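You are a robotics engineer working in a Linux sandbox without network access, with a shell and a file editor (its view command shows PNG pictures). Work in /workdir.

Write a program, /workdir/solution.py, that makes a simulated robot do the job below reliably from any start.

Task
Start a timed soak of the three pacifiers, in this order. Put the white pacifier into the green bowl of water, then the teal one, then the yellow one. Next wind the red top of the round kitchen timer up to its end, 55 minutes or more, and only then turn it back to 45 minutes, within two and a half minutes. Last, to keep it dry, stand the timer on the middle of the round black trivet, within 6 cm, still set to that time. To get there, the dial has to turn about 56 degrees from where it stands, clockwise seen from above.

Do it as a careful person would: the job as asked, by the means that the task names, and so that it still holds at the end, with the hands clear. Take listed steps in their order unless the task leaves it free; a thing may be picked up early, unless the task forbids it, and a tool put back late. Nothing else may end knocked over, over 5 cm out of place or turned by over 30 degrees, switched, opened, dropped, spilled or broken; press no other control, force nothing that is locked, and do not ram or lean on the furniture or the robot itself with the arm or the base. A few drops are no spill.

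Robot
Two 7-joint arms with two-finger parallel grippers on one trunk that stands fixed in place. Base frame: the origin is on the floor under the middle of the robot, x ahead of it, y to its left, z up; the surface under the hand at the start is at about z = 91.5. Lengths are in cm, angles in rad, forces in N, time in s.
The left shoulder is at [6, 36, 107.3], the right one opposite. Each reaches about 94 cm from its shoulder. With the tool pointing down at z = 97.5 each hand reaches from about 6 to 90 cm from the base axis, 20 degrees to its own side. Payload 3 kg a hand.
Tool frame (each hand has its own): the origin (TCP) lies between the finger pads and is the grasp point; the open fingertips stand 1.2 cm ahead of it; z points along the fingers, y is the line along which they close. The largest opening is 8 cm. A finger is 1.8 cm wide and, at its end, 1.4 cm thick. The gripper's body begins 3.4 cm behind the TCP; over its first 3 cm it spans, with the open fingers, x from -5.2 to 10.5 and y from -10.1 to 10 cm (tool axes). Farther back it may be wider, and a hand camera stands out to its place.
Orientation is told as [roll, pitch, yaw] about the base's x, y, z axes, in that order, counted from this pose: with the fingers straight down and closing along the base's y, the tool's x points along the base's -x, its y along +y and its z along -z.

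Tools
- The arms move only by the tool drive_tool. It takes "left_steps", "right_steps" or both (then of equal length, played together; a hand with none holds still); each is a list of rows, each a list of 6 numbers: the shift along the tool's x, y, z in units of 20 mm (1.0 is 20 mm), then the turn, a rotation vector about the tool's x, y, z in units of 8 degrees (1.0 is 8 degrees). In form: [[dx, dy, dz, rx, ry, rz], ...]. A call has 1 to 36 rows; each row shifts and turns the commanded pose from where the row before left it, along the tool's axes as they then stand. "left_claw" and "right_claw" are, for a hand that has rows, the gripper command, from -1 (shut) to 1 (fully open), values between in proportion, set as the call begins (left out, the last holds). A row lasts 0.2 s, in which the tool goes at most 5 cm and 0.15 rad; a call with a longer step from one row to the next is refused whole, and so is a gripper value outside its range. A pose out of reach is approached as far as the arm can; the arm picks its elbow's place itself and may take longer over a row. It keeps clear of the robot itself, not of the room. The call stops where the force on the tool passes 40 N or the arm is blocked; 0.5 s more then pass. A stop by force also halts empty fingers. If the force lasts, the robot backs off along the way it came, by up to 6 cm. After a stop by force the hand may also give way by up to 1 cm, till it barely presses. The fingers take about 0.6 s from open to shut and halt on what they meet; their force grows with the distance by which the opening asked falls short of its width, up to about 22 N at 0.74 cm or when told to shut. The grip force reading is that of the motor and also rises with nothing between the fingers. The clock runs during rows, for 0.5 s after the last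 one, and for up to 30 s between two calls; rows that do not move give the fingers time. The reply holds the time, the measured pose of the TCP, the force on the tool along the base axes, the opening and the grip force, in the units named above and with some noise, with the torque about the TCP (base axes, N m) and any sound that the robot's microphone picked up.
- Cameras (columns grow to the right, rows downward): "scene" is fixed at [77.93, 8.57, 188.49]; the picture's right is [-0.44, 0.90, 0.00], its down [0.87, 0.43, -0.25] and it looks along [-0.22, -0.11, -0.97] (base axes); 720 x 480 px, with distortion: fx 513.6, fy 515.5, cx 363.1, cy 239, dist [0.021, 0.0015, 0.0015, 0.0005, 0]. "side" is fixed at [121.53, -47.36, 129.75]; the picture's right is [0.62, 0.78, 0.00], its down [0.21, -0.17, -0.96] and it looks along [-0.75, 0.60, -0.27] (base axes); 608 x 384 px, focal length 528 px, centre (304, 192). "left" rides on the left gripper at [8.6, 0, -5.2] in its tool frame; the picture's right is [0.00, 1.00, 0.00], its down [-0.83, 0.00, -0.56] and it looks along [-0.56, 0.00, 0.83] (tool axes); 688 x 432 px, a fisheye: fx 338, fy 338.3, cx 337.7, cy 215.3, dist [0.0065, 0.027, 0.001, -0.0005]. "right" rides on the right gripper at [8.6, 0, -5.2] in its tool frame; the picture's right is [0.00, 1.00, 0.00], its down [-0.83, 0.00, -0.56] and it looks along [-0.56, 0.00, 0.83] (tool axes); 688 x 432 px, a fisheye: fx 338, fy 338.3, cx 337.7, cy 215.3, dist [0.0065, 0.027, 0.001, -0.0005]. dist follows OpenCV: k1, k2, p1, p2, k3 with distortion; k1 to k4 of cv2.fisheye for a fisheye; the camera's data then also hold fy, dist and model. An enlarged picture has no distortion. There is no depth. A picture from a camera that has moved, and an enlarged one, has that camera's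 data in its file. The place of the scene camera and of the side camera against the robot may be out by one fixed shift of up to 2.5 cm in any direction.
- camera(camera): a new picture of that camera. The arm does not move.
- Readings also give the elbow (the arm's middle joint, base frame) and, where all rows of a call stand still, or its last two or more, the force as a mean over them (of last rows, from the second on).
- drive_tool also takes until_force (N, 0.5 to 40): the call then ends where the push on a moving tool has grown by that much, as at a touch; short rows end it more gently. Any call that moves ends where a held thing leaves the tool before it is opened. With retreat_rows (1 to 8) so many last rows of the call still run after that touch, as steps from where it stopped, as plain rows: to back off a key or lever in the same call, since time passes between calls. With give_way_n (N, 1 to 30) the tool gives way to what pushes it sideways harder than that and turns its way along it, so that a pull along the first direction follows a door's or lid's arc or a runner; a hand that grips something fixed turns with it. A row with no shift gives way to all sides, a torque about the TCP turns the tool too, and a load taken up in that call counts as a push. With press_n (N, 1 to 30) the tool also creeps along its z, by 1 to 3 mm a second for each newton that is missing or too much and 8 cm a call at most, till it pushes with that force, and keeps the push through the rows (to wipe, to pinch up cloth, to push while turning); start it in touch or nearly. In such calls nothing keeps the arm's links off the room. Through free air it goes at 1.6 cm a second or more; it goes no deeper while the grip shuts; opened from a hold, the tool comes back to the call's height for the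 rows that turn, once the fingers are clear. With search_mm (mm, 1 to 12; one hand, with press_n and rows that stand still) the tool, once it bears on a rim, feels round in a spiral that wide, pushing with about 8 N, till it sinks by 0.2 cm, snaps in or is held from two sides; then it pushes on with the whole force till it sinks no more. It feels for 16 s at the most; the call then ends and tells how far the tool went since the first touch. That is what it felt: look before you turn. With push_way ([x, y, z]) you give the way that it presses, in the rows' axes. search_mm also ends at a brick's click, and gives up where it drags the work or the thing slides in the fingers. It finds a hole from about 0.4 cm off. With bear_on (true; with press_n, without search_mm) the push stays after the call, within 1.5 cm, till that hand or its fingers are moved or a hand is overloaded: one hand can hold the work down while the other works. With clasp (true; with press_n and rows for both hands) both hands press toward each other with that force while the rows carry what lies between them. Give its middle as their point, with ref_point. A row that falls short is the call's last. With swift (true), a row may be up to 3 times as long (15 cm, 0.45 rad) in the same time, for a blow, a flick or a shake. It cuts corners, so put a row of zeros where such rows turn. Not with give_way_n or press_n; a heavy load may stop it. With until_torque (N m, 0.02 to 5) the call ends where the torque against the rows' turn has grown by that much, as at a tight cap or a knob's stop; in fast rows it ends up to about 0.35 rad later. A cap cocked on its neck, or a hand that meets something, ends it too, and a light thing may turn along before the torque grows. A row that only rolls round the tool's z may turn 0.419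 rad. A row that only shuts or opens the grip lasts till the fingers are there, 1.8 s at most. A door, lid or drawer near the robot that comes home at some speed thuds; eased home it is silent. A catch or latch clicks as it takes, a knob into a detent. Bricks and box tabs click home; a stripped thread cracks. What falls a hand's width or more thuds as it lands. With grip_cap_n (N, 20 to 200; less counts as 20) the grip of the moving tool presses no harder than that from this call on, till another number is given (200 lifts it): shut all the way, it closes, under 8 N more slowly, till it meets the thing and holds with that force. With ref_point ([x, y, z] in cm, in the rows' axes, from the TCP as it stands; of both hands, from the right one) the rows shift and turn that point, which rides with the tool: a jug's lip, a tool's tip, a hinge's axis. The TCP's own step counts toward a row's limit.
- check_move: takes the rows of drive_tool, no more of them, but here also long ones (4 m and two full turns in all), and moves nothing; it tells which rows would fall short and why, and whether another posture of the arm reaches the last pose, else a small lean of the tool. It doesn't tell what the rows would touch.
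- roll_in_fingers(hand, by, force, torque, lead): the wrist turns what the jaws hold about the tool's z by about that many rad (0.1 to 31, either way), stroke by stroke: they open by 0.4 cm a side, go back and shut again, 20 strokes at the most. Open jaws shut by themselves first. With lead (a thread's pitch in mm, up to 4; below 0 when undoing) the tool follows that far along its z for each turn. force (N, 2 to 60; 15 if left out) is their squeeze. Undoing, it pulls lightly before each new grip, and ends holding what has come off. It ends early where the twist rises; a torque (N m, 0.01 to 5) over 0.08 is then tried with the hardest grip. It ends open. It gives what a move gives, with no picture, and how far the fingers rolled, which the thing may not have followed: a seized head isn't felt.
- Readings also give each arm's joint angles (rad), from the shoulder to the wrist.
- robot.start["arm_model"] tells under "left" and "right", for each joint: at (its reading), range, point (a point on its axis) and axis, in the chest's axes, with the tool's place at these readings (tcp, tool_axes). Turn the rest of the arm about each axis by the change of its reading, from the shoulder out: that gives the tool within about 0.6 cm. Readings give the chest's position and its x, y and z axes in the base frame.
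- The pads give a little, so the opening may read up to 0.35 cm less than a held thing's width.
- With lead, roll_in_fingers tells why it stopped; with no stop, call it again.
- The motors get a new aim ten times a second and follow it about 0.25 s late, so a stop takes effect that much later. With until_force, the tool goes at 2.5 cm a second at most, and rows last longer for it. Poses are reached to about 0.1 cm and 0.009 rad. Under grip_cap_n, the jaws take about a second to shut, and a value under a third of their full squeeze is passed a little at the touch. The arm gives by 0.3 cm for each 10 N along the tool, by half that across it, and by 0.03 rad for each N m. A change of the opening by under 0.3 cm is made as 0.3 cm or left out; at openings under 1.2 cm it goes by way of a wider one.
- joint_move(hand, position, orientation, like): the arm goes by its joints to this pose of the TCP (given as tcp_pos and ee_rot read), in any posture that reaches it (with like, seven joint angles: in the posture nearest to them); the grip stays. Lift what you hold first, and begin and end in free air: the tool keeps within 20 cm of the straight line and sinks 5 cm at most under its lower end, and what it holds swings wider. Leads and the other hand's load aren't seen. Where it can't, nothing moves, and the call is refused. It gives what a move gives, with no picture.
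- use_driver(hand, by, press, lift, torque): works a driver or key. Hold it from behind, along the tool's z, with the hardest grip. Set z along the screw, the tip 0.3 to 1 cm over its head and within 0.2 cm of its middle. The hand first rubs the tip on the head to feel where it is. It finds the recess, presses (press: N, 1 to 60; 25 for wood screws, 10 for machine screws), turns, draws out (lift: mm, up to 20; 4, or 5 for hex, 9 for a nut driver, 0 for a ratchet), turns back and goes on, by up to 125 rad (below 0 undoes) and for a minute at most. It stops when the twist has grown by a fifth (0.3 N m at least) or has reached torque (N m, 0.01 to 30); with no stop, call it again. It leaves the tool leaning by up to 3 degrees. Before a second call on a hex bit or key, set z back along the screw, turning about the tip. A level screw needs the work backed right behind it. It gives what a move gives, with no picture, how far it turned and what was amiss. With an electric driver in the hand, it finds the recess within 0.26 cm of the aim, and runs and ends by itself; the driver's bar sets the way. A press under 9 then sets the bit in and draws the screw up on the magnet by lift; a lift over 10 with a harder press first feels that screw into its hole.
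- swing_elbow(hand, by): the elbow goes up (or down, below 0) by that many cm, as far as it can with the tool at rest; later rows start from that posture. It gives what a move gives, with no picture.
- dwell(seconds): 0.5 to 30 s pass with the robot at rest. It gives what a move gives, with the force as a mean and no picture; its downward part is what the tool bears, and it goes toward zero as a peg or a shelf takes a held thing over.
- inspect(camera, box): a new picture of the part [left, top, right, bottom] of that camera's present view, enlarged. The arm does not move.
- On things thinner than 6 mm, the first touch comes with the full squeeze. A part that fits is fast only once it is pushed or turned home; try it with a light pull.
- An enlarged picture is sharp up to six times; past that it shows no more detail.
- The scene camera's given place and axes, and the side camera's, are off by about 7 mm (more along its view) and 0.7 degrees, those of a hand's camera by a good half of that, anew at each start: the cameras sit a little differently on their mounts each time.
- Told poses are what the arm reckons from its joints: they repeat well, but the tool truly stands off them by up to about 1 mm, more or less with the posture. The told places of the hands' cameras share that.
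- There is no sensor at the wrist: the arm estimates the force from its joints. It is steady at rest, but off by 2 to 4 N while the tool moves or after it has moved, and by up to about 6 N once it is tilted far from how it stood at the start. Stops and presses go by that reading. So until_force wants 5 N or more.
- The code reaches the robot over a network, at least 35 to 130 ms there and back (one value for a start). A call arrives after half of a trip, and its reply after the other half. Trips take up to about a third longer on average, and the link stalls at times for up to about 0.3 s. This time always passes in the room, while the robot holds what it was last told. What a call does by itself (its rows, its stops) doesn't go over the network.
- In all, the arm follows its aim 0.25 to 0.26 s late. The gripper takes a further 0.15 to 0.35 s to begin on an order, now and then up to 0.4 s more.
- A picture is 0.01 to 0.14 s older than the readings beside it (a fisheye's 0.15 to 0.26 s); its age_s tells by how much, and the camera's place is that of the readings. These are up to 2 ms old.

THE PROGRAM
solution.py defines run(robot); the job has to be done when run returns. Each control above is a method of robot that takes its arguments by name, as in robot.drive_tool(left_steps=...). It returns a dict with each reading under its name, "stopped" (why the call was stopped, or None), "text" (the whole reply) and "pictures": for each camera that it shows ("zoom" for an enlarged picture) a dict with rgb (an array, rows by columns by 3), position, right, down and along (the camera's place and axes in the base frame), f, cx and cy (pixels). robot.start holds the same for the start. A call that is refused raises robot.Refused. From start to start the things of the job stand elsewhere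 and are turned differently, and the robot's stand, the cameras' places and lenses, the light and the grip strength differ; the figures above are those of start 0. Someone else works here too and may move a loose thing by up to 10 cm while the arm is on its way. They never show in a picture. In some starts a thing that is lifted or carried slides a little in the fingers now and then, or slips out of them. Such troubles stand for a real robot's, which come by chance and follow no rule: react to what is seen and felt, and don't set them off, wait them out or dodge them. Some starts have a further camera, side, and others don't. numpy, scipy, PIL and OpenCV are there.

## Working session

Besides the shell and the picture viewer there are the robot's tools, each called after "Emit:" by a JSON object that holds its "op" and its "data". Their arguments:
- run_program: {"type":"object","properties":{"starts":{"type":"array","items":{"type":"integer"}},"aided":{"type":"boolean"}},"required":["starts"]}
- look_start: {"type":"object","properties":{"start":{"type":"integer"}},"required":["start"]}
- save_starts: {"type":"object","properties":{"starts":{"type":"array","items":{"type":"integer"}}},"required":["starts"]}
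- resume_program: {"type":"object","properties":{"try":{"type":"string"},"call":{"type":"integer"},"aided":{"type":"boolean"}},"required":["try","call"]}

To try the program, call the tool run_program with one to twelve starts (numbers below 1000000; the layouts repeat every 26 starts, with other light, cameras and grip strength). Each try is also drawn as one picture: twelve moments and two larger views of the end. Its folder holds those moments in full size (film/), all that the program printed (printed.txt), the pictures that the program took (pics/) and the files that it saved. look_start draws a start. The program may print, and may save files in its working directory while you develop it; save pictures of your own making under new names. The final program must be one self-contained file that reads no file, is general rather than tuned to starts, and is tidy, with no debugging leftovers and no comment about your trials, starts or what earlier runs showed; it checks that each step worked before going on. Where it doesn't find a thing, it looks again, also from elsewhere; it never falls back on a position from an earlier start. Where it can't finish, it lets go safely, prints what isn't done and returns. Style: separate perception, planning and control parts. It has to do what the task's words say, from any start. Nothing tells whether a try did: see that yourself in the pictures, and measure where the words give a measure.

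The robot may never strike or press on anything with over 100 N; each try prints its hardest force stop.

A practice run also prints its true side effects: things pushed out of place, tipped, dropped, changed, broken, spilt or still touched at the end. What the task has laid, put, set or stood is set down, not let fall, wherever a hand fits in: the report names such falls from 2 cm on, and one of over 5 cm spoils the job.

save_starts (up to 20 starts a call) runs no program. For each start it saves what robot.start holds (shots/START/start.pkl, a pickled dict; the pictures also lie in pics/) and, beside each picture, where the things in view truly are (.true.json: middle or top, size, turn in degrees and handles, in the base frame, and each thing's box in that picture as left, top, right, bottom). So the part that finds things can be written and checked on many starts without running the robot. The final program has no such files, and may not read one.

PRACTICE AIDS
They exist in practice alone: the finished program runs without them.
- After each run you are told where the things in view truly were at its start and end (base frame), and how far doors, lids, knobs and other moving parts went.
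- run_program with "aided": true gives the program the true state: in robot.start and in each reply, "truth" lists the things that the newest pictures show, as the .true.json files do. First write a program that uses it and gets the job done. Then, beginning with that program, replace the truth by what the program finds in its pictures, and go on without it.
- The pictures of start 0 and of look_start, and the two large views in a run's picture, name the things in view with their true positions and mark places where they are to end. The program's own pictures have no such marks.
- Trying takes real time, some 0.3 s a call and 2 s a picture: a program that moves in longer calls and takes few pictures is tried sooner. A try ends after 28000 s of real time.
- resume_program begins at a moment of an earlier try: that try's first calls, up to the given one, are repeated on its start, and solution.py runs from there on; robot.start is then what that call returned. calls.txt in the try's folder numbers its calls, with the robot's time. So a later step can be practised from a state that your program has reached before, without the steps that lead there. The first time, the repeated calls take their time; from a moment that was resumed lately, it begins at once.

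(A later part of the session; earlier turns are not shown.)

Emit:
{"op": "run_program", "data": {"starts": [1,3,5,6,13,15,16,19], "aided": true}}

```text
start 1: the program ran to its end; ended at 103 s after 93 calls; force stops 1, the hardest at 40 N; side effects: none; picture: runs/005_start1/film.png
truly, at the start (base frame, cm): pacifier middle [70.0, -18.4, 93.5], turned 0.0 degrees; cereal bowl middle [92.9, -21.6, 94.3], turned 99.0 degrees; pacifier middle [86.0, -3.4, 93.5], turned 0.0 degrees; pacifier middle [68.0, -28.4, 93.5], turned 0.0 degrees; dial middle [73.0, -3.0, 96.3], turned to 289.3 degrees (shut 0.0, open 355.0); kitchen timer middle [73.0, -3.0, 93.2], turned 0.0 degrees; trivet top [73.0, 16.0, 93.3], turned 0.0 degrees; bottle teat middle [75.5, 32.0, 105.1], turned 0.0 degrees; trivet middle [73.0, 16.0, 92.4], turned 0.0 degrees
truly, at the end (base frame, cm): pacifier middle [95.1, -20.3, 94.5], turned 30.0 degrees; cereal bowl middle [92.9, -21.6, 94.3], turned 99.0 degrees; pacifier middle [91.3, -18.2, 94.5], turned 27.0 degrees; pacifier middle [91.6, -22.9, 94.5], turned 34.0 degrees; dial middle [73.1, 16.0, 98.1], turned to 273.1 degrees (shut 0.0, open 355.0); kitchen timer middle [73.1, 16.0, 95.0], turned -1.0 degrees; trivet top [73.0, 16.0, 93.3], turned 0.0 degrees; bottle teat middle [75.5, 32.0, 105.1], turned 0.0 degrees; paper towel middle [56.2, -59.5, 91.6], its own corners [[44.0, -56.0, 91.5], [58.4, -72.0, 91.5], [68.4, -63.0, 91.7], [54.0, -47.0, 91.5]], 100% lying open
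truly, parts that move: dial turns from 0 (shut) to 355 (open) degrees: 289.3 at the start, 273.1 to 347.5 on the way, 273.1 at the end; muffin box lid turns from 0 (shut) to 150 (open) degrees: -0 at the start, -0 to -0 on the way, -0 at the end
r [ 0.01  0.01 -0.08] 0.003 F [-0.1, 1.3, -1.1] w 8.0 st 69.4 q7 1.791
   !! ['stops so far: 1, the hardest at 40 N']
70.4 grip 0 6.15 20.2 [-0.8, 1.2, -0.7]
   !! ['stops so far: 1, the hardest at 40 N']
turn 68.39999999999998 [73.07, -3.08, 96.44] [-0.3, 2.3, 12.0] [-0.36, 0.14, -0.1]
   !! ['stops so far: 1, the hardest at 40 N']
75.8 grip 8 8.0 0.1 [0.8, 0.8, -0.5]
      dial 347.3 -3.0 [73.1, -3.1, 93.2]
   !! ['stops so far: 1, the hardest at 40 N']
78.2 move left [73.1 -3.1 96.5] 1.27 0 err [-0.03  0.09 -0.81] 0.001 F [2.5, -0.5, -1.9] w 8.0 st 69.6 q7 1.784
      dial 347.0 -3.0 [73.1, -3.1, 93.2]
   !! ['stops so far: 1, the hardest at 40 N']
80.8 move left [73.1 -3.1 96.5] -0.04 0 err [-0.01 -0.05 -0.05] -0.008 F [0.6, 0.3, -0.7] w 8.0 st 69.6 q7 0.531
   !! ['stops so far: 1, the hardest at 40 N']
82.5 grip 0 6.12 19.8 [0.2, 0.4, -0.7]
   !! ['stops so far: 1, the hardest at 40 N']
turn -75.0 [73.11, -3.15, 96.39] [-1.7, 0.7, 12.8] [-0.26, -0.15, -0.13]
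   !! ['stops so far: 1, the hardest at 40 N']
88.3 grip 8 8.0 0.1 [-0.3, -0.5, 0.0]
      dial 273.9 -1.0 [73.1, -3.2, 93.2]
   !! ['stops so far: 1, the hardest at 40 N']
89.1 move left [73.1 -3.2 96.5] 1.27 0 err [-0.1  -0.01 -0.82] -0.004 F [-0.7, -0.7, 0.5] w 8.0 st 69.6 q7 1.778
   !! ['stops so far: 1, the hardest at 40 N']
90.8 grip 0 6.15 19.9 [-0.3, -0.5, 0.1]
   !! ['stops so far: 1, the hardest at 40 N']
91.9 move left [ 73.1  -3.2 100. ] 1.27 0 err [ 0.    0.08 -0.05] 0.005 F [-1.6, 0.2, -1.8] w 6.15 st 70.2 q7 1.787
   MOVED kitchen timer [73.1, -3.2, 93.2] [73.1, -3.1, 97.5] -1.0 0 t 91.9
   !! ['stops so far: 1, the hardest at 40 N']
94.1 move left [ 73.  16. 100.] 1.27 0 err [ 0.02 -0.11  0.04] 0.001 F [-0.3, 0.7, -6.1] w 6.15 st 62.6 q7 1.525
   MOVED kitchen timer [73.1, -3.1, 97.5] [73.0, 15.9, 97.6] -1.0 0 t 94.1
   !! ['stops so far: 1, the hardest at 40 N']
96.1 move left [73.  16.  97.6] 1.27 0 err [-0.01  0.08  0.01] 0.003 F [0.3, 0.2, -2.2] w 6.15 st 62.1 q7 1.522
   !! ['stops so far: 1, the hardest at 40 N']
97.3 grip 8 7.95 0.0 [0.4, -0.5, -2.0]
   MOVED kitchen timer [73.0, 15.9, 97.6] [73.1, 16.0, 95.0] -1.0 0 t 97.3
   !! ['stops so far: 1, the hardest at 40 N']
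99.1 move left [ 73.  16. 109.] 1.27 0 err [-0.03  0.03 -0.05] 0.003 F [0.6, 1.1, -0.4] w 7.95 st 65.1 q7 1.532
      dial 273.4 -1.0 [73.1, 16.0, 95.0]
   !! ['stops so far: 1, the hardest at 40 N']
102.7 move left [ 40.  38. 124.] 0 0 err [ 0.   -0.14  0.08] 0.0 F [1.1, 0.4, -1.4] w 7.95 st 45.1 q7 0.138

start 3: the program ran to its end; ended at 100 s after 93 calls; force stops 0; side effects: none; picture: runs/005_start3/film.png
truly, at the start (base frame, cm): pacifier middle [65.0, -8.4, 93.5], turned 0.0 degrees; cereal bowl middle [83.1, -8.0, 94.3], turned 148.0 degrees; pacifier middle [81.0, 6.6, 93.5], turned 0.0 degrees; pacifier middle [63.0, -18.4, 93.5], turned 0.0 degrees; dial middle [68.0, 7.0, 96.3], turned to 289.3 degrees (shut 0.0, open 355.0); kitchen timer middle [68.0, 7.0, 93.2], turned 0.0 degrees; trivet top [68.0, 26.0, 93.3], turned 0.0 degrees; bottle teat middle [70.5, 42.0, 105.1], turned 0.0 degrees; trivet middle [68.0, 26.0, 92.4], turned 0.0 degrees; baby bottle middle [70.5, 42.0, 97.6], turned 0.0 degrees; walnut middle [84.2, 23.5, 93.0], turned -180.0 degrees; walnut middle [85.2, 20.6, 93.0], turned -6.0 degrees; nut tub lid middle [89.5, 22.0, 96.4], turned 20.0 degrees; walnut middle [86.4, 17.5, 93.0], turned -9.0 degrees; muffin middle [74.0, -43.6, 95.4]; muffin box lid middle [80.1, -42.0, 98.4], turned to -0.0 degrees (shut 0.0, open 150.0)
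truly, at the end (base frame, cm): pacifier middle [84.4, -6.3, 94.5], turned 14.0 degrees; cereal bowl middle [83.1, -8.0, 94.3], turned 149.0 degrees; pacifier middle [81.9, -5.0, 94.4], turned -37.0 degrees; pacifier middle [81.1, -9.9, 94.5], turned -5.0 degrees; dial middle [68.0, 26.0, 98.1], turned to 282.0 degrees (shut 0.0, open 355.0); kitchen timer middle [68.0, 26.0, 95.0], turned 1.0 degrees; trivet top [68.0, 26.0, 93.3], turned 0.0 degrees; paper towel middle [51.2, -49.5, 91.6], its own corners [[39.0, -46.0, 91.5], [53.4, -62.0, 91.5], [63.4, -53.0, 91.7], [49.0, -37.0, 91.5]], 100% lying open; bottle teat middle [70.5, 42.0, 105.1], turned 0.0 degrees; baby bottle middle [70.5, 42.0, 97.6], turned 0.0 degrees; muffin middle [69.9, -50.5, 95.4]; trivet middle [68.0, 26.0, 92.4], turned 0.0 degrees; muffin middle [74.0, -43.6, 95.4]
truly, parts that move: dial turns from 0 (shut) to 355 (open) degrees: 289.3 at the start, 282 to 340.9 on the way, 282 at the end; muffin box lid turns from 0 (shut) to 150 (open) degrees: -0 at the start, -0 to -0 on the way, -0 at the end
.0 66 t 53.9
   [83.1, -10.2, 94.5] 9 [83.1 -8.  94.3]
56.5 move right [ 64. -14. 116.] 3.47 0.45 err [0.08 0.11 0.11] 0.0 F [1.0, -1.5, -3.1] w 2.4 st 50.9 q7 -3.081
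   MOVED yellow [83.1, -10.2, 94.5] [81.1, -9.9, 94.5] -5.0 48 t 56.5
59.0 move right [ 42. -38. 124.] 3.47 0 err [-0.1   0.03  0.11] -0.001 F [0.0, -0.1, -1.0] w 2.4 st 46.3 q7 -3.269
62.0 move left [ 68.    7.  107.5] 0.0 0 err [0.05 0.01 0.12] -0.0 F [0.4, 2.6, -1.4] w 7.99 st 63.2 q7 0.487
63.6 move left [ 68.    7.  100.5] 0.6 0 err [ 0.01  0.04 -0.01] 0.006 F [0.6, 2.7, -1.3] w 7.99 st 61.2 q7 1.073
64.9 move left [68.   7.  96.5] 0.6 0 err [0.06 0.03 0.01] -0.008 F [0.0, 3.2, -0.7] w 7.99 st 60.5 q7 1.063
      dial 282.8 0.0 [68.0, 7.0, 93.2]
66.7 move left [68.   7.  96.5] 1.36 0 err [-0.05 -0.07  0.  ] 0.01 F [0.4, 3.3, -0.3] w 7.99 st 60.5 q7 1.799
68.4 grip 0 6.13 33.8 [0.4, 3.5, -0.3]
turn 68.19999999999999 [68.05, 6.85, 96.46] [-1.7, 3.2, 14.2] [0.01, 0.34, -0.13]
73.9 grip 8 7.99 0.0 [0.0, 2.8, -0.9]
      dial 340.6 -10.0 [68.1, 6.9, 93.2]
76.3 move left [68.1  6.9 96.5] 1.36 0 err [-0.01  0.12 -0.79] -0.001 F [1.3, 4.1, -0.6] w 7.99 st 60.6 q7 1.78
      dial 340.3 -10.0 [68.1, 6.9, 93.2]
78.8 move left [68.1  6.9 96.5] 0.17 0 err [-0.03 -0.02  0.05] -0.006 F [1.0, 1.8, 0.1] w 7.99 st 60.6 q7 0.656
80.6 grip 0 6.13 33.6 [1.0, 1.9, -0.1]
turn -68.30000000000001 [68.27, 6.95, 96.53] [3.0, 4.0, 12.2] [-0.13, 0.32, -0.22]
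86.1 grip 8 7.99 0.0 [0.4, 1.5, 0.0]
      dial 282.9 1.0 [68.3, 7.0, 93.2]
86.9 move left [68.3  7.  96.5] 1.36 0 err [-0.22 -0.09 -0.82] 0.003 F [1.2, 3.3, 0.5] w 7.99 st 60.7 q7 1.784
88.6 grip 0 6.16 33.8 [0.2, 2.7, 0.6]
89.7 move left [ 68.3   7.  100. ] 1.36 0 err [0.05 0.06 0.01] 0.003 F [1.4, 2.8, -4.2] w 6.16 st 61.4 q7 1.782
   MOVED kitchen timer [68.3, 7.0, 93.2] [68.3, 7.2, 97.6] 2.0 0 t 89.7
91.9 move left [ 68.  26. 100.] 1.36 0 err [ 0.03 -0.01  0.07] 0.001 F [1.3, 1.8, -1.8] w 6.16 st 55.6 q7 1.494
   MOVED kitchen timer [68.3, 7.2, 97.6] [68.0, 26.1, 97.6] 1.0 1 t 91.9
94.0 move left [68.  26.  97.6] 1.36 0 err [ 0.01 -0.05  0.02] 0.001 F [1.2, 1.7, -0.7] w 6.16 st 55.1 q7 1.485
95.1 grip 8 7.97 0.1 [0.4, 1.9, 0.0]
   MOVED kitchen timer [68.0, 26.1, 97.6] [68.0, 26.0, 95.0] 1.0 0 t 95.1
96.9 move left [ 68.  26. 109.] 1.36 0 err [ 0.04 -0.01 -0.03] 0.001 F [1.8, 2.0, -2.5] w 7.97 st 58.5 q7 1.503
      dial 282.3 1.0 [68.0, 26.0, 95.0]
99.5 move left [ 40.  38. 124.] 0 0 err [ 0.    0.05 -0.2 ] -0.009 F [0.7, 2.1, 0.0] w 7.97 st 45.1 q7 0.117

start 5: the program ran to its end; ended at 101 s after 93 calls; force stops 1, the hardest at 40 N; side effects: none; picture: runs/005_start5/film.png
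truly, at the start (base frame, cm): pacifier middle [65.0, -13.4, 93.5], turned 0.0 degrees; cereal bowl middle [84.9, -14.4, 94.3], turned -156.0 degrees; pacifier middle [81.0, 1.6, 93.5], turned 0.0 degrees; pacifier middle [63.0, -23.4, 93.5], turned 0.0 degrees; dial middle [68.0, 2.0, 96.3], turned to 289.3 degrees (shut 0.0, open 355.0); kitchen timer middle [68.0, 2.0, 93.2], turned 0.0 degrees; trivet top [67.3, 16.0, 93.3], turned -176.0 degrees; muffin middle [74.0, -48.6, 95.4]; muffin box lid middle [80.1, -47.0, 98.4], turned to -0.0 degrees (shut 0.0, open 150.0); bottle teat middle [70.5, 37.0, 105.1], turned 0.0 degrees; muffin middle [69.9, -55.5, 95.4]; trivet middle [67.3, 16.0, 92.4], turned -176.0 degrees; paper towel middle [51.2, -54.5, 91.6], its own corners [[39.0, -51.0, 91.5], [53.4, -67.0, 91.5], [63.4, -58.0, 91.7], [49.0, -42.0, 91.5]], 100% lying open; muffin box middle [80.0, -47.0, 93.5], turned 59.0 degrees; muffin middle [85.6, -46.0, 95.4]; muffin middle [81.4, -53.0, 95.4]
truly, at the end (base frame, cm): pacifier middle [86.0, -13.6, 94.5], turned 7.0 degrees; cereal bowl middle [84.9, -14.4, 94.3], turned -156.0 degrees; pacifier middle [84.2, -11.2, 94.5], turned -28.0 degrees; pacifier middle [84.5, -16.8, 94.7], turned 7.0 degrees; dial middle [67.4, 16.2, 98.1], turned to 292.4 degrees (shut 0.0, open 355.0); kitchen timer middle [67.4, 16.2, 95.0], turned 9.0 degrees; trivet top [67.3, 16.0, 93.3], turned -176.0 degrees; bottle teat middle [70.5, 37.0, 105.1], turned 0.0 degrees; paper towel middle [51.2, -54.5, 91.6], its own corners [[39.0, -51.0, 91.5], [53.4, -67.0, 91.5], [63.4, -58.0, 91.7], [49.0, -42.0, 91.5]], 100% lying open; baby bottle middle [70.5, 37.0, 97.6], turned 0.0 degrees; muffin middle [69.9, -55.5,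 95.4]; muffin middle [74.0, -48.6, 95.4]
truly, parts that move: dial turns from 0 (shut) to 355 (open) degrees: 289.3 at the start, 282.4 to 338.2 on the way, 292.4 at the end; muffin box lid turns from 0 (shut) to 150 (open) degrees: -0 at the start, -0 to -0 on the way, -0 at the end
 [ 0.01 -0.04  0.04] -0.0 F [0.0, -0.4, 0.5] w 7.99 st 62.7 q7 1.782
   !! ['stops so far: 1, the hardest at 40 N']
69.8 grip 0 6.12 31.2 [0.2, -0.4, 0.4]
   !! ['stops so far: 1, the hardest at 40 N']
turn 68.39999999999998 [68.09, 1.84, 96.5] [-1.9, -0.3, 10.4] [-0.01, -0.16, -0.12]
   !! ['stops so far: 1, the hardest at 40 N']
75.4 grip 8 7.99 0.0 [-1.6, 1.8, 0.9]
      dial 338.0 -12.0 [68.1, 1.9, 93.2]
   !! ['stops so far: 1, the hardest at 40 N']
77.9 move left [68.1  1.9 96.5] 1.3 0 err [-0.02  0.06 -0.64] 0.002 F [-1.4, 0.0, 0.3] w 7.99 st 62.8 q7 1.778
      dial 337.7 -12.0 [68.1, 1.9, 93.2]
   !! ['stops so far: 1, the hardest at 40 N']
80.4 move left [68.1  1.9 96.5] 0.15 0 err [-0.1   0.03 -0.04] -0.002 F [-1.1, 0.2, 0.6] w 7.99 st 62.8 q7 0.7
   !! ['stops so far: 1, the hardest at 40 N']
82.4 grip 0 6.12 31.4 [-1.4, 0.1, 0.9]
   !! ['stops so far: 1, the hardest at 40 N']
turn -65.69999999999999 [68.2, 2.03, 96.44] [0.6, 3.0, 12.4] [0.11, 0.32, -0.17]
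   !! ['stops so far: 1, the hardest at 40 N']
87.8 grip 8 7.99 0.0 [0.2, -0.6, 1.5]
      dial 293.4 9.0 [68.2, 2.1, 93.2]
   !! ['stops so far: 1, the hardest at 40 N']
88.6 move left [68.2  2.1 96.5] 1.3 0 err [-0.17 -0.17 -0.7 ] -0.001 F [-0.5, 1.1, 1.6] w 7.99 st 62.8 q7 1.77
   !! ['stops so far: 1, the hardest at 40 N']
90.3 grip 0 6.16 30.9 [-0.8, 1.1, 1.3]
   !! ['stops so far: 1, the hardest at 40 N']
91.5 move left [ 68.2   2.1 100. ] 1.3 0 err [ 0.03 -0.03  0.02] -0.001 F [-1.5, 0.4, -1.4] w 6.16 st 63.5 q7 1.777
   MOVED kitchen timer [68.2, 2.1, 93.2] [68.3, 2.3, 97.4] 9.0 1 t 91.5
   !! ['stops so far: 1, the hardest at 40 N']
93.4 move left [ 67.3  16.  100. ] 1.3 0 err [-0.06 -0.04  0.04] 0.004 F [-0.7, 1.2, -1.0] w 6.16 st 57.3 q7 1.585
   MOVED kitchen timer [68.3, 2.3, 97.4] [67.3, 16.2, 97.5] 10.0 0 t 93.4
   !! ['stops so far: 1, the hardest at 40 N']
95.5 move left [67.3 16.  97.6] 1.3 0 err [ 0.02  0.07 -0.01] -0.003 F [-0.6, 0.6, -0.1] w 6.16 st 56.8 q7 1.573
   !! ['stops so far: 1, the hardest at 40 N']
96.6 grip 8 7.96 0.1 [-0.6, 0.4, 1.5]
   MOVED kitchen timer [67.3, 16.2, 97.5] [67.4, 16.2, 95.0] 9.0 0 t 96.6
   !! ['stops so far: 1, the hardest at 40 N']
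98.5 move left [ 67.3  16.  109. ] 1.3 0 err [ 0.    0.02 -0.06] 0.006 F [-0.7, 0.1, 0.2] w 7.96 st 60.0 q7 1.593
      dial 292.7 9.0 [67.4, 16.2, 95.0]
   !! ['stops so far: 1, the hardest at 40 N']
101.2 move left [ 40.  38. 124.] 0 0 err [ 0.06  0.08 -0.06] -0.007 F [-0.7, -0.5, 1.4] w 7.96 st 45.1 q7 0.15

start 6: the program ran to its end; ended at 97 s after 93 calls; force stops 0; side effects: none; picture: runs/005_start6/film.png
truly, at the start (base frame, cm): pacifier middle [60.0, -13.4, 93.5], turned 0.0 degrees; cereal bowl middle [72.4, -16.7, 94.3], turned 85.0 degrees; pacifier middle [76.0, 1.6, 93.5], turned 0.0 degrees; pacifier middle [58.0, -23.4, 93.5], turned 0.0 degrees; dial middle [63.0, 2.0, 96.3], turned to 289.3 degrees (shut 0.0, open 355.0); kitchen timer middle [63.0, 2.0, 93.2], turned 0.0 degrees; trivet top [63.0, 21.0, 93.3], turned 0.0 degrees; bottle teat middle [65.5, 37.0, 105.1], turned 0.0 degrees; trivet middle [63.0, 21.0, 92.4], turned 0.0 degrees; baby bottle middle [65.5, 37.0, 97.6], turned 0.0 degrees; walnut middle [79.2, 18.5, 93.0], turned -180.0 degrees; muffin box lid middle [75.1, -47.0, 98.4], turned to -0.0 degrees (shut 0.0, open 150.0); muffin middle [69.0, -48.6, 95.4]; walnut middle [80.2, 15.6, 93.0], turned -6.0 degrees; cookie middle [80.1, 33.8, 94.4], turned 120.0 degrees; nut tub lid middle [84.5, 17.0, 96.4], turned 20.0 degrees
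truly, at the end (base frame, cm): pacifier middle [75.0, -16.4, 94.4], turned 4.0 degrees; cereal bowl middle [72.4, -16.7, 94.3], turned 85.0 degrees; pacifier middle [70.5, -15.7, 94.6], turned -8.0 degrees; pacifier middle [72.3, -19.0, 94.7], turned 12.0 degrees; dial middle [63.0, 21.1, 98.1], turned to 305.5 degrees (shut 0.0, open 355.0); kitchen timer middle [63.0, 21.1, 95.0], turned 11.0 degrees; trivet top [63.0, 21.0, 93.3], turned 0.0 degrees; bottle teat middle [65.5, 37.0, 105.1], turned 0.0 degrees; paper towel middle [46.2, -54.5, 91.6], its own corners [[34.0, -51.0, 91.5], [48.4, -67.0, 91.5], [58.4, -58.0, 91.7], [44.0, -42.0, 91.5]], 100% lying open; baby bottle middle [65.5, 37.0, 97.6], turned 0.0 degrees; muffin middle [64.9, -55.5, 95.4]; muffin middle [69.0, -48.6, 95.4]; trivet middle [63.0, 21.0, 92.4], turned 0.0 degrees; muffin box lid middle [75.1, -47.0, 98.4], turned to -0.0 degrees (shut 0.0, open 150.0)
truly, parts that move: dial turns from 0 (shut) to 355 (open) degrees: 289.3 at the start, 282.7 to 327.6 on the way, 305.5 at the end; muffin box lid turns from 0 (shut) to 150 (open) degrees: -0 at the start, -0 to -0 on the way, -0 at the end
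 err [0.03 0.03 0.05] 0.001 F [-0.3, -0.3, 0.1] w 2.42 st 57.4 q7 -3.232
   [72.3, -19.0, 94.7] 15 [ 72.4 -16.7  94.3]
53.6 move right [ 64. -14. 116.] 3.39 0.45 err [ 0.11 -0.03  0.  ] -0.003 F [-0.1, -1.1, 0.1] w 2.42 st 50.9 q7 -2.962
56.8 move right [ 42. -38. 124.] 3.39 0 err [ 0.18 -0.03  0.02] -0.001 F [0.0, 0.3, 0.9] w 2.42 st 46.3 q7 -3.189
59.9 move left [ 63.    2.  107.5] 0.0 0 err [-0.02  0.01  0.02] 0.0 F [-0.9, 2.1, 0.4] w 8.0 st 61.2 q7 0.6
61.5 move left [ 63.    2.  100.5] 0.6 0 err [ 0.08  0.07 -0.05] -0.001 F [-0.5, 1.7, 1.7] w 8.0 st 59.2 q7 1.187
62.8 move left [63.   2.  96.5] 0.6 0 err [-0.07 -0.03 -0.02] -0.003 F [-1.2, 0.5, 0.8] w 8.0 st 58.4 q7 1.192
      dial 283.0 0.0 [63.0, 2.0, 93.2]
64.5 move left [63.   2.  96.5] 1.26 0 err [-0.01 -0.03 -0.01] 0.01 F [-1.7, 0.0, 1.5] w 8.0 st 58.4 q7 1.831
66.2 grip 0 6.11 42.0 [-1.4, -0.4, 1.5]
turn 68.0 [63.03, 1.8, 96.47] [-0.1, -0.8, 9.6] [0.09, 0.13, 0.07]
72.4 grip 8 8.0 0.0 [-0.8, 0.7, 0.0]
      dial 327.3 -23.0 [63.1, 1.8, 93.2]
74.9 move left [63.1  1.8 96.5] 1.26 0 err [-0.02  0.2  -0.67] 0.001 F [-0.3, 0.3, -0.3] w 8.0 st 58.6 q7 1.813
      dial 327.1 -23.0 [63.1, 1.8, 93.2]
76.9 move left [63.1  1.8 96.5] 0.3 0 err [0.   0.   0.03] -0.005 F [-1.5, 1.5, -0.8] w 8.0 st 58.6 q7 0.899
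78.7 grip 0 6.09 42.0 [-1.5, 1.7, -0.6]
turn -55.10000000000002 [63.25, 1.77, 96.48] [-1.3, 1.3, 14.2] [0.33, 0.38, -0.13]
83.9 grip 8 7.98 0.1 [-1.4, 0.1, 0.9]
      dial 306.3 11.0 [63.2, 1.7, 93.2]
84.9 move left [63.2  1.7 96.5] 1.26 0 err [-0.15  0.03 -0.74] 0.005 F [-2.2, 0.9, 0.8] w 7.98 st 58.7 q7 1.822
86.6 grip 0 6.09 41.5 [-1.6, -1.0, 0.5]
87.8 move left [ 63.2   1.7 100. ] 1.26 0 err [0.06 0.01 0.03] -0.002 F [-1.8, 0.3, -2.8] w 6.09 st 59.4 q7 1.812
   MOVED kitchen timer [63.2, 1.7, 93.2] [63.3, 1.8, 97.5] 11.0 0 t 87.8
90.0 move left [ 63.  21. 100.] 1.26 0 err [-0.04  0.03 -0.14] -0.002 F [-0.9, 0.0, -0.9] w 6.09 st 51.9 q7 1.508
   MOVED kitchen timer [63.3, 1.8, 97.5] [63.0, 21.1, 97.4] 11.0 0 t 90.0
91.9 move left [63.  21.  97.6] 1.26 0 err [0.13 0.   0.01] -0.002 F [-1.1, -1.2, -0.5] w 6.09 st 51.3 q7 1.506
93.1 grip 8 8.0 0.0 [-0.3, -0.4, 0.4]
   MOVED kitchen timer [63.0, 21.1, 97.4] [63.0, 21.1, 95.0] 11.0 0 t 93.1
94.9 move left [ 63.  21. 109.] 1.26 0 err [ 0.05  0.03 -0.07] -0.002 F [-0.6, 0.4, -0.7] w 8.0 st 54.9 q7 1.511
      dial 305.8 11.0 [63.0, 21.1, 95.0]
97.4 move left [ 40.  38. 124.] 0 0 err [ 0.1   0.05 -0.02] -0.007 F [-1.4, -0.8, -1.2] w 8.0 st 45.1 q7 0.117

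start 13: the program ran to its end; ended at 100 s after 93 calls; force stops 0; side effects: none; picture: runs/005_start13/film.png
truly, at the start (base frame, cm): pacifier middle [65.0, -13.4, 93.5], turned 0.0 degrees; cereal bowl middle [76.4, -13.1, 94.3], turned 92.0 degrees; pacifier middle [81.0, 1.6, 93.5], turned 0.0 degrees; pacifier middle [63.0, -23.4, 93.5], turned 0.0 degrees; dial middle [68.0, 2.0, 96.3], turned to 289.3 degrees (shut 0.0, open 355.0); kitchen timer middle [68.0, 2.0, 93.2], turned 0.0 degrees; trivet top [68.0, 21.0, 93.3], turned 0.0 degrees; bottle teat middle [70.5, 37.0, 105.1], turned 0.0 degrees; trivet middle [68.0, 21.0, 92.4], turned 0.0 degrees; baby bottle middle [70.5, 37.0, 97.6], turned 0.0 degrees; walnut middle [84.2, 18.5, 93.0], turned -180.0 degrees; cookie middle [85.1, 33.8, 94.4], turned 120.0 degrees; walnut middle [85.2, 15.6, 93.0], turned -6.0 degrees; cookie middle [85.1, 33.8, 93.4], turned -120.0 degrees; cookie middle [85.1, 33.8, 92.4], turned 0.0 degrees; walnut middle [87.1, 19.5, 93.0], turned 81.0 degrees
truly, at the end (base frame, cm): pacifier middle [79.0, -12.8, 94.7], turned -2.0 degrees; cereal bowl middle [76.4, -13.1, 94.3], turned 92.0 degrees; pacifier middle [76.0, -10.8, 94.6], turned -30.0 degrees; pacifier middle [76.4, -15.5, 94.8], turned 18.0 degrees; dial middle [68.1, 21.0, 98.1], turned to 291.9 degrees (shut 0.0, open 355.0); kitchen timer middle [68.1, 21.0, 95.0], turned -11.0 degrees; trivet top [68.0, 21.0, 93.3], turned 0.0 degrees; bottle teat middle [70.5, 37.0, 105.1], turned 0.0 degrees; paper towel middle [51.2, -54.5, 91.6], its own corners [[39.0, -51.0, 91.5], [53.4, -67.0, 91.5], [63.4, -58.0, 91.7], [49.0, -42.0, 91.5]], 100% lying open; baby bottle middle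 [70.5, 37.0, 97.6], turned 0.0 degrees; muffin middle [69.9, -55.5, 95.4]; muffin middle [74.0, -48.6, 95.4]
truly, parts that move: dial turns from 0 (shut) to 355 (open) degrees: 289.3 at the start, 282.4 to 318.3 on the way, 291.9 at the end; muffin box lid turns from 0 (shut) to 150 (open) degrees: -0 at the start, -0 to -0 on the way, -0 at the end
 -0.001 F [1.4, 0.2, 0.1] w 2.41 st 62.1 q7 -3.25
   [76.4, -15.6, 94.8] 18 [ 76.4 -13.1  94.3]
55.5 move right [ 64. -14. 116.] 3.43 0.45 err [-0.02 -0.02 -0.02] -0.002 F [2.7, 0.0, 1.9] w 2.41 st 50.9 q7 -3.005
57.9 move right [ 42. -38. 124.] 3.43 0 err [ 0.09 -0.11  0.12] 0.003 F [1.1, -0.5, 1.6] w 2.41 st 46.3 q7 -3.201
62.0 move left [ 68.    2.  107.5] 0.0 0 err [ 0.02  0.07 -0.08] -0.002 F [-1.1, 0.4, 0.0] w 7.99 st 65.3 q7 0.565
63.8 move left [ 68.    2.  100.5] 0.6 0 err [-0.01  0.06  0.09] 0.007 F [-1.7, 0.6, 1.4] w 7.99 st 63.5 q7 1.154
65.8 move left [68.   2.  96.5] 0.6 0 err [ 0.03 -0.12 -0.08] -0.005 F [-0.3, 1.0, 2.1] w 7.99 st 62.7 q7 1.147
      dial 282.7 0.0 [68.0, 2.0, 93.2]
67.7 move left [68.   2.  96.5] 1.3 0 err [-0.03 -0.01  0.02] 0.002 F [-1.7, 0.7, 2.2] w 7.99 st 62.7 q7 1.813
69.5 grip 0 6.1 35.3 [-1.4, 0.9, 2.2]
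turn 68.30000000000001 [68.15, 1.96, 96.5] [-1.9, 1.0, 10.2] [-0.28, -0.25, -0.06]
75.1 grip 8 7.99 0.1 [-1.2, 0.2, 0.6]
      dial 318.0 -32.0 [68.2, 2.0, 93.2]
77.7 move left [68.2  2.  96.5] 1.3 0 err [-0.16  0.08 -0.61] -0.003 F [-1.5, -0.2, 0.9] w 7.99 st 62.9 q7 1.801
      dial 317.7 -32.0 [68.2, 2.0, 93.2]
79.6 move left [68.2  2.  96.5] 0.5 0 err [ 0.04 -0.08 -0.08] -0.009 F [-0.5, 0.1, 0.8] w 7.99 st 62.9 q7 1.044
81.6 grip 0 6.14 35.2 [-0.4, -0.4, 0.7]
turn -45.69999999999999 [68.34, 1.98, 96.42] [-4.5, 4.1, 14.0] [0.01, -0.19, 0.05]
86.2 grip 8 7.99 0.1 [-0.7, 0.5, 1.7]
      dial 292.7 -11.0 [68.4, 2.0, 93.2]
87.1 move left [68.4  2.  96.5] 1.3 0 err [-0.1  -0.08 -0.64] 0.004 F [-1.1, -0.6, 1.5] w 7.99 st 63.0 q7 1.803
88.8 grip 0 6.14 34.7 [-1.2, -0.6, 0.7]
89.9 move left [ 68.4   2.  100. ] 1.3 0 err [0.   0.02 0.03] 0.004 F [0.5, 0.8, -1.4] w 6.14 st 63.7 q7 1.799
   MOVED kitchen timer [68.4, 2.0, 93.2] [68.5, 2.1, 97.4] -11.0 0 t 89.9
92.2 move left [ 68.  21. 100.] 1.3 0 err [ 0.14  0.03 -0.05] -0.005 F [-1.0, -1.3, -0.5] w 6.14 st 56.6 q7 1.506
   MOVED kitchen timer [68.5, 2.1, 97.4] [68.2, 21.0, 97.3] -11.0 0 t 92.2
94.1 move left [68.  21.  97.6] 1.3 0 err [ 0.04 -0.04  0.08] -0.006 F [-0.9, -0.2, 3.8] w 6.14 st 56.1 q7 1.508
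95.3 grip 8 7.96 0.1 [-1.7, -0.2, 2.0]
   MOVED kitchen timer [68.2, 21.0, 97.3] [68.1, 21.0, 95.0] -11.0 0 t 95.3
97.2 move left [ 68.  21. 109.] 1.3 0 err [-0.07  0.05 -0.04] -0.005 F [-0.1, 1.3, 0.9] w 7.96 st 59.4 q7 1.511
      dial 292.2 -11.0 [68.1, 21.0, 95.0]
99.8 move left [ 40.  38. 124.] 0 0 err [ 0.05 -0.14 -0.05] -0.0 F [0.5, 0.9, 1.1] w 7.96 st 45.1 q7 0.11

start 15: the program ran to its end; ended at 96 s after 93 calls; force stops 0; side effects: none; picture: runs/005_start15/film.png
truly, at the start (base frame, cm): pacifier middle [60.0, -8.4, 93.5], turned 0.0 degrees; cereal bowl middle [71.9, -7.4, 94.3], turned 178.0 degrees; pacifier middle [76.0, 6.6, 93.5], turned 0.0 degrees; pacifier middle [58.0, -18.4, 93.5], turned 0.0 degrees; dial middle [63.0, 7.0, 96.3], turned to 289.3 degrees (shut 0.0, open 355.0); kitchen timer middle [63.0, 7.0, 93.2], turned 0.0 degrees; trivet top [63.0, 26.0, 93.3], turned 0.0 degrees; bottle teat middle [65.5, 42.0, 105.1], turned 0.0 degrees; trivet middle [63.0, 26.0, 92.4], turned 0.0 degrees; muffin box lid middle [75.1, -42.0, 98.4], turned to -0.0 degrees (shut 0.0, open 150.0); baby bottle middle [65.5, 42.0, 97.6], turned 0.0 degrees; muffin middle [69.0, -43.6, 95.4]; muffin middle [64.9, -50.5, 95.4]; muffin middle [80.6, -41.0, 95.4]; muffin box middle [75.0, -42.0, 93.5], turned 59.0 degrees; muffin middle [76.4, -48.0, 95.4]
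truly, at the end (base frame, cm): pacifier middle [74.7, -6.9, 94.5], turned -1.0 degrees; cereal bowl middle [71.9, -7.4, 94.3], turned 178.0 degrees; pacifier middle [71.9, -4.3, 94.6], turned -47.0 degrees; pacifier middle [71.5, -9.6, 94.7], turned 21.0 degrees; dial middle [63.0, 26.0, 98.1], turned to 290.7 degrees (shut 0.0, open 355.0); kitchen timer middle [63.0, 26.0, 95.0], turned 1.0 degrees; trivet top [63.0, 26.0, 93.3], turned 0.0 degrees; bottle teat middle [65.5, 42.0, 105.1], turned 0.0 degrees; paper towel middle [46.2, -49.5, 91.6], its own corners [[34.0, -46.0, 91.5], [48.4, -62.0, 91.5], [58.4, -53.0, 91.7], [44.0, -37.0, 91.5]], 100% lying open; baby bottle middle [65.5, 42.0, 97.6], turned 0.0 degrees; muffin middle [64.9, -50.5, 95.4]; muffin middle [69.0, -43.6, 95.4]; trivet middle [63.0, 26.0, 92.4], turned 0.0 degrees; muffin box lid middle [75.1, -42.0, 98.4], turned to -0.0 degrees (shut 0.0, open 150.0)
truly, parts that move: dial turns from 0 (shut) to 355 (open) degrees: 289.3 at the start, 282.9 to 332.4 on the way, 290.7 at the end; muffin box lid turns from 0 (shut) to 150 (open) degrees: -0 at the start, -0 to -0 on the way, -0 at the end
03
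   MOVED teal [71.9, -5.5, 94.5] [71.9, -4.3, 94.6] -47.0 59 t 51.9
   [71.5, -9.6, 94.7] 15 [71.9 -7.4 94.3]
53.4 move right [ 64. -14. 116.] 3.53 0.45 err [-0.01 -0.02 -0.04] 0.002 F [1.6, 0.4, -0.1] w 2.42 st 50.9 q7 -3.164
55.8 move right [ 42. -38. 124.] 3.53 0 err [-0.09  0.11 -0.08] -0.001 F [1.4, 1.8, 0.3] w 2.42 st 46.3 q7 -3.358
58.6 move left [ 63.    7.  107.5] 0.0 0 err [-0.09 -0.08 -0.07] 0.002 F [-2.2, 0.9, 0.3] w 8.0 st 59.0 q7 0.524
60.3 move left [ 63.    7.  100.5] 0.6 0 err [0.01 0.09 0.04] 0.0 F [-1.1, 0.6, -0.4] w 8.0 st 56.9 q7 1.114
61.5 move left [63.   7.  96.5] 0.6 0 err [ 0.06 -0.02  0.  ] -0.005 F [-0.3, 0.8, -0.2] w 8.0 st 56.0 q7 1.119
      dial 283.1 0.0 [63.0, 7.0, 93.2]
63.3 move left [63.   7.  96.5] 1.33 0 err [-0.02 -0.04  0.  ] 0.006 F [0.1, 0.8, 0.4] w 8.0 st 56.0 q7 1.826
65.1 grip 0 6.13 36.4 [-0.8, 1.6, -0.4]
turn 67.89999999999998 [63.06, 6.86, 96.47] [-3.1, 0.6, 13.7] [-0.24, 0.21, 0.01]
70.6 grip 8 8.0 0.0 [0.3, -0.1, -0.3]
      dial 332.1 -18.0 [63.1, 6.9, 93.2]
73.1 move left [63.1  6.9 96.5] 1.33 0 err [-0.12  0.08 -0.79] 0.006 F [0.0, 0.4, 0.2] w 8.0 st 56.2 q7 1.824
      dial 331.9 -18.0 [63.1, 6.9, 93.2]
75.3 move left [63.1  6.9 96.5] 0.28 0 err [ 0.03 -0.01 -0.04] -0.007 F [-1.2, 1.7, -1.0] w 8.0 st 56.2 q7 0.806
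77.1 grip 0 6.1 35.2 [0.5, 1.4, -1.1]
turn -59.89999999999998 [63.22, 6.82, 96.42] [-2.7, 2.0, 12.4] [-0.13, -0.2, 0.02]
82.4 grip 8 7.98 0.1 [-0.9, 0.7, 0.4]
      dial 291.6 1.0 [63.2, 6.8, 93.2]
83.3 move left [63.2  6.8 96.5] 1.33 0 err [-0.09  0.07 -0.7 ] -0.004 F [-0.2, 1.8, -0.9] w 7.98 st 56.3 q7 1.81
85.0 grip 0 6.13 36.2 [-0.7, 1.0, -0.2]
86.1 move left [ 63.2   6.8 100. ] 1.33 0 err [0.   0.04 0.  ] 0.005 F [-0.3, 0.1, -2.4] w 6.13 st 57.0 q7 1.815
   MOVED kitchen timer [63.2, 6.8, 93.2] [63.2, 6.9, 97.5] 1.0 0 t 86.1
88.4 move left [ 63.  26. 100.] 1.33 0 err [-0.03  0.   -0.06] 0.003 F [-1.5, 0.4, -1.6] w 6.13 st 50.9 q7 1.494
   MOVED kitchen timer [63.2, 6.9, 97.5] [62.9, 26.0, 97.4] 1.0 1 t 88.4
90.2 move left [63.  26.  97.6] 1.33 0 err [ 0.03  0.   -0.02] -0.006 F [-0.5, 0.7, -2.0] w 6.13 st 50.3 q7 1.484
91.2 grip 8 8.0 0.0 [-0.8, 1.2, -0.3]
   MOVED kitchen timer [62.9, 26.0, 97.4] [63.0, 26.0, 95.0] 1.0 0 t 91.2
93.0 move left [ 63.  26. 109.] 1.33 0 err [-0.06  0.05  0.03] 0.003 F [0.1, 0.9, -0.6] w 8.0 st 53.9 q7 1.501
      dial 291.0 1.0 [63.0, 26.0, 95.0]
95.6 move left [ 40.  38. 124.] 0 0 err [ 0.02  0.   -0.07] -0.004 F [-1.6, 1.0, 0.3] w 8.0 st 45.1 q7 0.113

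start 16: the program ran to its end; ended at 107 s after 93 calls; force stops 1, the hardest at 40 N; side effects: none; picture: runs/005_start16/film.png
truly, at the start (base frame, cm): pacifier middle [65.0, -8.4, 93.5], turned 0.0 degrees; cereal bowl middle [90.0, -8.8, 94.3], turned 106.0 degrees; pacifier middle [81.0, 6.6, 93.5], turned 0.0 degrees; pacifier middle [63.0, -18.4, 93.5], turned 0.0 degrees; dial middle [68.0, 7.0, 96.3], turned to 289.3 degrees (shut 0.0, open 355.0); kitchen timer middle [68.0, 7.0, 93.2], turned 0.0 degrees; trivet top [68.0, 26.0, 93.3], turned 0.0 degrees; bottle teat middle [70.5, 42.0, 105.1], turned 0.0 degrees; muffin box lid middle [80.1, -42.0, 98.4], turned to -0.0 degrees (shut 0.0, open 150.0); trivet middle [68.0, 26.0, 92.4], turned 0.0 degrees; muffin middle [74.0, -43.6, 95.4]; baby bottle middle [70.5, 42.0, 97.6], turned 0.0 degrees; muffin middle [69.9, -50.5, 95.4]; muffin middle [85.6, -41.0, 95.4]; muffin box middle [80.0, -42.0, 93.5], turned 59.0 degrees; muffin middle [89.8, -34.1, 95.4]
truly, at the end (base frame, cm): pacifier middle [91.8, -7.9, 94.4], turned -3.0 degrees; cereal bowl middle [90.0, -8.8, 94.3], turned 106.0 degrees; pacifier middle [89.6, -5.4, 94.6], turned -13.0 degrees; pacifier middle [89.1, -11.3, 94.4], turned 14.0 degrees; dial middle [68.0, 26.0, 98.1], turned to 288.2 degrees (shut 0.0, open 355.0); kitchen timer middle [68.0, 26.0, 95.0], turned -3.0 degrees; trivet top [68.0, 26.0, 93.3], turned 0.0 degrees; paper towel middle [51.2, -49.5, 91.6], its own corners [[39.0, -46.0, 91.5], [53.4, -62.0, 91.5], [63.4, -53.0, 91.7], [49.0, -37.0, 91.5]], 100% lying open; bottle teat middle [70.5, 42.0, 105.1], turned 0.0 degrees; baby bottle middle [70.5, 42.0, 97.6], turned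 0.0 degrees; muffin middle [69.9, -50.5, 95.4]; muffin middle [74.0, -43.6, 95.4]; trivet middle [68.0, 26.0, 92.4], turned 0.0 degrees
truly, parts that move: dial turns from 0 (shut) to 355 (open) degrees: 289.3 at the start, 281.9 to 329 on the way, 288.2 at the end; muffin box lid turns from 0 (shut) to 150 (open) degrees: -0 at the start, -0 to -0 on the way, -0 at the end
 [-0.01  0.04 -0.02] 0.008 F [-0.6, -1.1, 0.5] w 8.0 st 60.5 q7 1.812
   !! ['stops so far: 1, the hardest at 40 N']
74.1 grip 0 6.14 29.5 [-0.9, -0.2, 0.1]
   !! ['stops so far: 1, the hardest at 40 N']
turn 68.80000000000001 [68.03, 6.89, 96.44] [0.1, -4.9, 10.7] [0.32, 0.06, 0.02]
   !! ['stops so far: 1, the hardest at 40 N']
80.2 grip 8 8.0 0.1 [-1.3, -1.0, 0.5]
      dial 328.7 -22.0 [68.0, 6.9, 93.2]
   !! ['stops so far: 1, the hardest at 40 N']
82.8 move left [68.   6.9 96.5] 1.36 0 err [-0.02  0.13 -0.77] -0.001 F [0.8, 0.1, 0.7] w 8.0 st 60.5 q7 1.796
      dial 328.5 -22.0 [68.0, 6.9, 93.2]
   !! ['stops so far: 1, the hardest at 40 N']
85.2 move left [68.   6.9 96.5] 0.38 0 err [-0.03  0.02  0.05] -0.001 F [-0.2, -0.4, -1.0] w 8.0 st 60.5 q7 0.866
   !! ['stops so far: 1, the hardest at 40 N']
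87.2 grip 0 6.1 29.4 [-0.2, -1.0, -0.9]
   !! ['stops so far: 1, the hardest at 40 N']
turn -56.5 [68.11, 6.88, 96.54] [-3.3, 1.8, 15.1] [-0.02, 0.44, -0.11]
   !! ['stops so far: 1, the hardest at 40 N']
92.5 grip 8 8.0 0.1 [-0.4, -0.5, 0.0]
      dial 289.2 -4.0 [68.1, 6.9, 93.2]
   !! ['stops so far: 1, the hardest at 40 N']
93.4 move left [68.1  6.9 96.5] 1.36 0 err [-0.15  0.   -0.69] 0.001 F [-0.6, -0.9, 0.8] w 8.0 st 60.6 q7 1.799
   !! ['stops so far: 1, the hardest at 40 N']
95.1 grip 0 6.12 28.8 [-0.5, -1.6, 0.6]
   !! ['stops so far: 1, the hardest at 40 N']
96.3 move left [ 68.1   6.9 100. ] 1.36 0 err [-0.03  0.   -0.07] 0.001 F [0.8, -0.5, -2.5] w 6.12 st 61.3 q7 1.794
   MOVED kitchen timer [68.1, 6.9, 93.2] [68.0, 6.9, 97.3] -3.0 1 t 96.3
   !! ['stops so far: 1, the hardest at 40 N']
98.7 move left [ 68.  26. 100.] 1.36 0 err [ 0.06 -0.05  0.05] -0.001 F [-0.1, -2.1, -2.1] w 6.12 st 55.6 q7 1.499
   MOVED kitchen timer [68.0, 6.9, 97.3] [68.0, 26.0, 97.4] -3.0 0 t 98.7
   !! ['stops so far: 1, the hardest at 40 N']
100.8 move left [68.  26.  97.6] 1.36 0 err [ 0.01 -0.03  0.02] -0.001 F [-1.4, -0.9, 1.4] w 6.12 st 55.1 q7 1.499
   !! ['stops so far: 1, the hardest at 40 N']
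102.0 grip 8 8.0 0.1 [-1.0, -0.8, 1.3]
   MOVED kitchen timer [68.0, 26.0, 97.4] [68.0, 26.0, 95.0] -3.0 0 t 102.0
   !! ['stops so far: 1, the hardest at 40 N']
103.9 move left [ 68.  26. 109.] 1.36 0 err [-0.03 -0.02 -0.01] -0.0 F [-0.6, 0.2, -0.7] w 8.0 st 58.5 q7 1.508
      dial 288.5 -3.0 [68.0, 26.0, 95.0]
   !! ['stops so far: 1, the hardest at 40 N']
106.7 move left [ 40.  38. 124.] 0 0 err [-0.12  0.01 -0.11] 0.002 F [-0.4, -1.3, 0.2] w 8.0 st 45.1 q7 0.103

start 19: the program ran to its end; ended at 101 s after 93 calls; force stops 0; side effects: none; picture: runs/005_start19/film.png
truly, at the start (base frame, cm): pacifier middle [60.0, -8.4, 93.5], turned 0.0 degrees; cereal bowl middle [83.2, -6.4, 94.3], turned 173.0 degrees; pacifier middle [76.0, 6.6, 93.5], turned 0.0 degrees; pacifier middle [58.0, -18.4, 93.5], turned 0.0 degrees; dial middle [63.0, 7.0, 96.3], turned to 289.3 degrees (shut 0.0, open 355.0); kitchen timer middle [63.0, 7.0, 93.2], turned 0.0 degrees; trivet top [63.0, 26.0, 93.3], turned 0.0 degrees; bottle teat middle [65.5, 42.0, 105.1], turned 0.0 degrees; trivet middle [63.0, 26.0, 92.4], turned 0.0 degrees; baby bottle middle [65.5, 42.0, 97.6], turned 0.0 degrees; muffin box lid middle [75.1, -42.0, 98.4], turned to -0.0 degrees (shut 0.0, open 150.0); muffin middle [69.0, -43.6, 95.4]; walnut middle [79.2, 23.5, 93.0], turned -180.0 degrees; nut tub lid middle [84.5, 22.0, 96.4], turned 20.0 degrees; cookie middle [80.1, 38.8, 94.4], turned 120.0 degrees; walnut middle [80.2, 20.6, 93.0], turned -6.0 degrees
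truly, at the end (base frame, cm): pacifier middle [84.6, -5.8, 94.4], turned -8.0 degrees; cereal bowl middle [83.2, -6.4, 94.3], turned 173.0 degrees; pacifier middle [82.6, -3.1, 94.4], turned -27.0 degrees; pacifier middle [84.3, -8.1, 94.5], turned -20.0 degrees; dial middle [62.9, 25.9, 98.1], turned to 284.2 degrees (shut 0.0, open 355.0); kitchen timer middle [62.9, 25.9, 95.0], turned -6.0 degrees; trivet top [63.0, 26.0, 93.3], turned 0.0 degrees; bottle teat middle [65.5, 42.0, 105.1], turned 0.0 degrees; paper towel middle [46.2, -49.5, 91.6], its own corners [[34.0, -46.0, 91.5], [48.4, -62.0, 91.5], [58.4, -53.0, 91.7], [44.0, -37.0, 91.5]], 100% lying open; baby bottle middle [65.5, 42.0, 97.6], turned 0.0 degrees; muffin middle [64.9, -50.5, 95.4]; muffin middle [69.0, -43.6, 95.4]; trivet middle [63.0, 26.0, 92.4], turned 0.0 degrees; muffin box lid middle [75.1, -42.0, 98.4], turned to -0.0 degrees (shut 0.0, open 150.0)
truly, parts that move: dial turns from 0 (shut) to 355 (open) degrees: 289.3 at the start, 282.4 to 332.1 on the way, 284.2 at the end; muffin box lid turns from 0 (shut) to 150 (open) degrees: -0 at the start, -0 to -0 on the way, -0 at the end
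-3.197
   MOVED yellow [82.8, -9.1, 94.7] [83.8, -8.4, 94.6] -10.0 36 t 55.1
   [83.8, -8.4, 94.6] 36 [83.2 -6.4 94.3]
57.0 move right [ 64. -14. 116.] 3.48 0.45 err [ 0.08 -0.02  0.04] 0.003 F [-0.4, 1.7, -1.0] w 2.36 st 50.9 q7 -3.1
59.5 move right [ 42. -38. 124.] 3.48 0 err [ 0.02 -0.01  0.07] -0.001 F [0.5, 2.2, -0.2] w 2.36 st 46.3 q7 -3.309
62.4 move left [ 63.    7.  107.5] 0.0 0 err [-0.04 -0.02  0.  ] 0.0 F [0.0, -0.8, 1.5] w 8.0 st 59.0 q7 0.531
64.1 move left [ 63.    7.  100.5] 0.6 0 err [-0.04 -0.06 -0.02] 0.0 F [0.7, -0.5, -0.1] w 8.0 st 56.9 q7 1.127
65.4 move left [63.   7.  96.5] 0.6 0 err [ 0.03  0.   -0.03] -0.003 F [0.9, -0.6, 1.3] w 8.0 st 56.0 q7 1.133
      dial 282.7 0.0 [63.0, 7.0, 93.2]
67.3 move left [63.   7.  96.5] 1.33 0 err [ 0.03 -0.01  0.08] 0.003 F [-0.2, -1.7, 1.2] w 8.0 st 56.0 q7 1.831
69.1 grip 0 6.16 23.9 [-0.4, -1.8, 0.5]
turn 68.30000000000001 [63.05, 7.0, 96.56] [0.1, 1.0, 10.6] [-0.19, -0.1, -0.01]
74.8 grip 8 8.0 0.0 [0.3, 1.4, 2.0]
      dial 331.9 -18.0 [63.0, 7.0, 93.2]
77.3 move left [63.   7.  96.5] 1.33 0 err [ 0.03 -0.01 -0.64] 0.003 F [1.5, -1.8, 0.9] w 8.0 st 56.0 q7 1.826
      dial 331.6 -18.0 [63.0, 7.0, 93.2]
79.7 move left [63.   7.  96.5] 0.29 0 err [0.03 0.   0.02] -0.008 F [0.7, 0.9, 0.8] w 8.0 st 56.0 q7 0.82
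81.5 grip 0 6.12 23.9 [0.1, 1.2, 0.8]
turn -59.60000000000002 [63.09, 6.93, 96.51] [2.7, -0.1, 10.5] [-0.01, 0.38, -0.03]
86.7 grip 8 8.0 0.0 [1.2, 0.1, 0.8]
      dial 285.1 -5.0 [63.1, 7.0, 93.2]
87.6 move left [63.1  7.  96.5] 1.33 0 err [-0.09  0.1  -0.66] 0.003 F [1.4, -0.7, 2.0] w 8.0 st 56.1 q7 1.817
89.3 grip 0 6.12 24.2 [1.9, -1.5, 1.7]
90.6 move left [ 63.1   7.  100. ] 1.33 0 err [-0.01  0.01 -0.02] 0.003 F [2.1, 0.8, -2.7] w 6.12 st 56.8 q7 1.815
   MOVED kitchen timer [63.1, 7.0, 93.2] [63.1, 7.0, 97.4] -5.0 0 t 90.6
92.9 move left [ 63.  26. 100.] 1.33 0 err [0.12 0.02 0.12] -0.001 F [0.1, -0.6, -1.7] w 6.12 st 50.9 q7 1.501
   MOVED kitchen timer [63.1, 7.0, 97.4] [63.1, 26.0, 97.5] -6.0 1 t 92.9
95.0 move left [63.  26.  97.6] 1.33 0 err [-0.06 -0.01  0.07] 0.001 F [2.0, -2.0, 0.1] w 6.12 st 50.3 q7 1.497
96.2 grip 8 8.0 0.0 [1.4, -1.3, 0.9]
   MOVED kitchen timer [63.1, 26.0, 97.5] [62.9, 25.9, 95.0] -6.0 0 t 96.2
98.1 move left [ 63.  26. 109.] 1.33 0 err [ 0.   -0.01  0.  ] -0.001 F [2.1, -0.1, -2.3] w 8.0 st 53.9 q7 1.497
      dial 284.5 -6.0 [62.9, 25.9, 95.0]
100.8 move left [ 40.  38. 124.] 0 0 err [ 0.01  0.01 -0.05] -0.005 F [0.9, 0.0, 0.0] w 8.0 st 45.1 q7 0.089
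```

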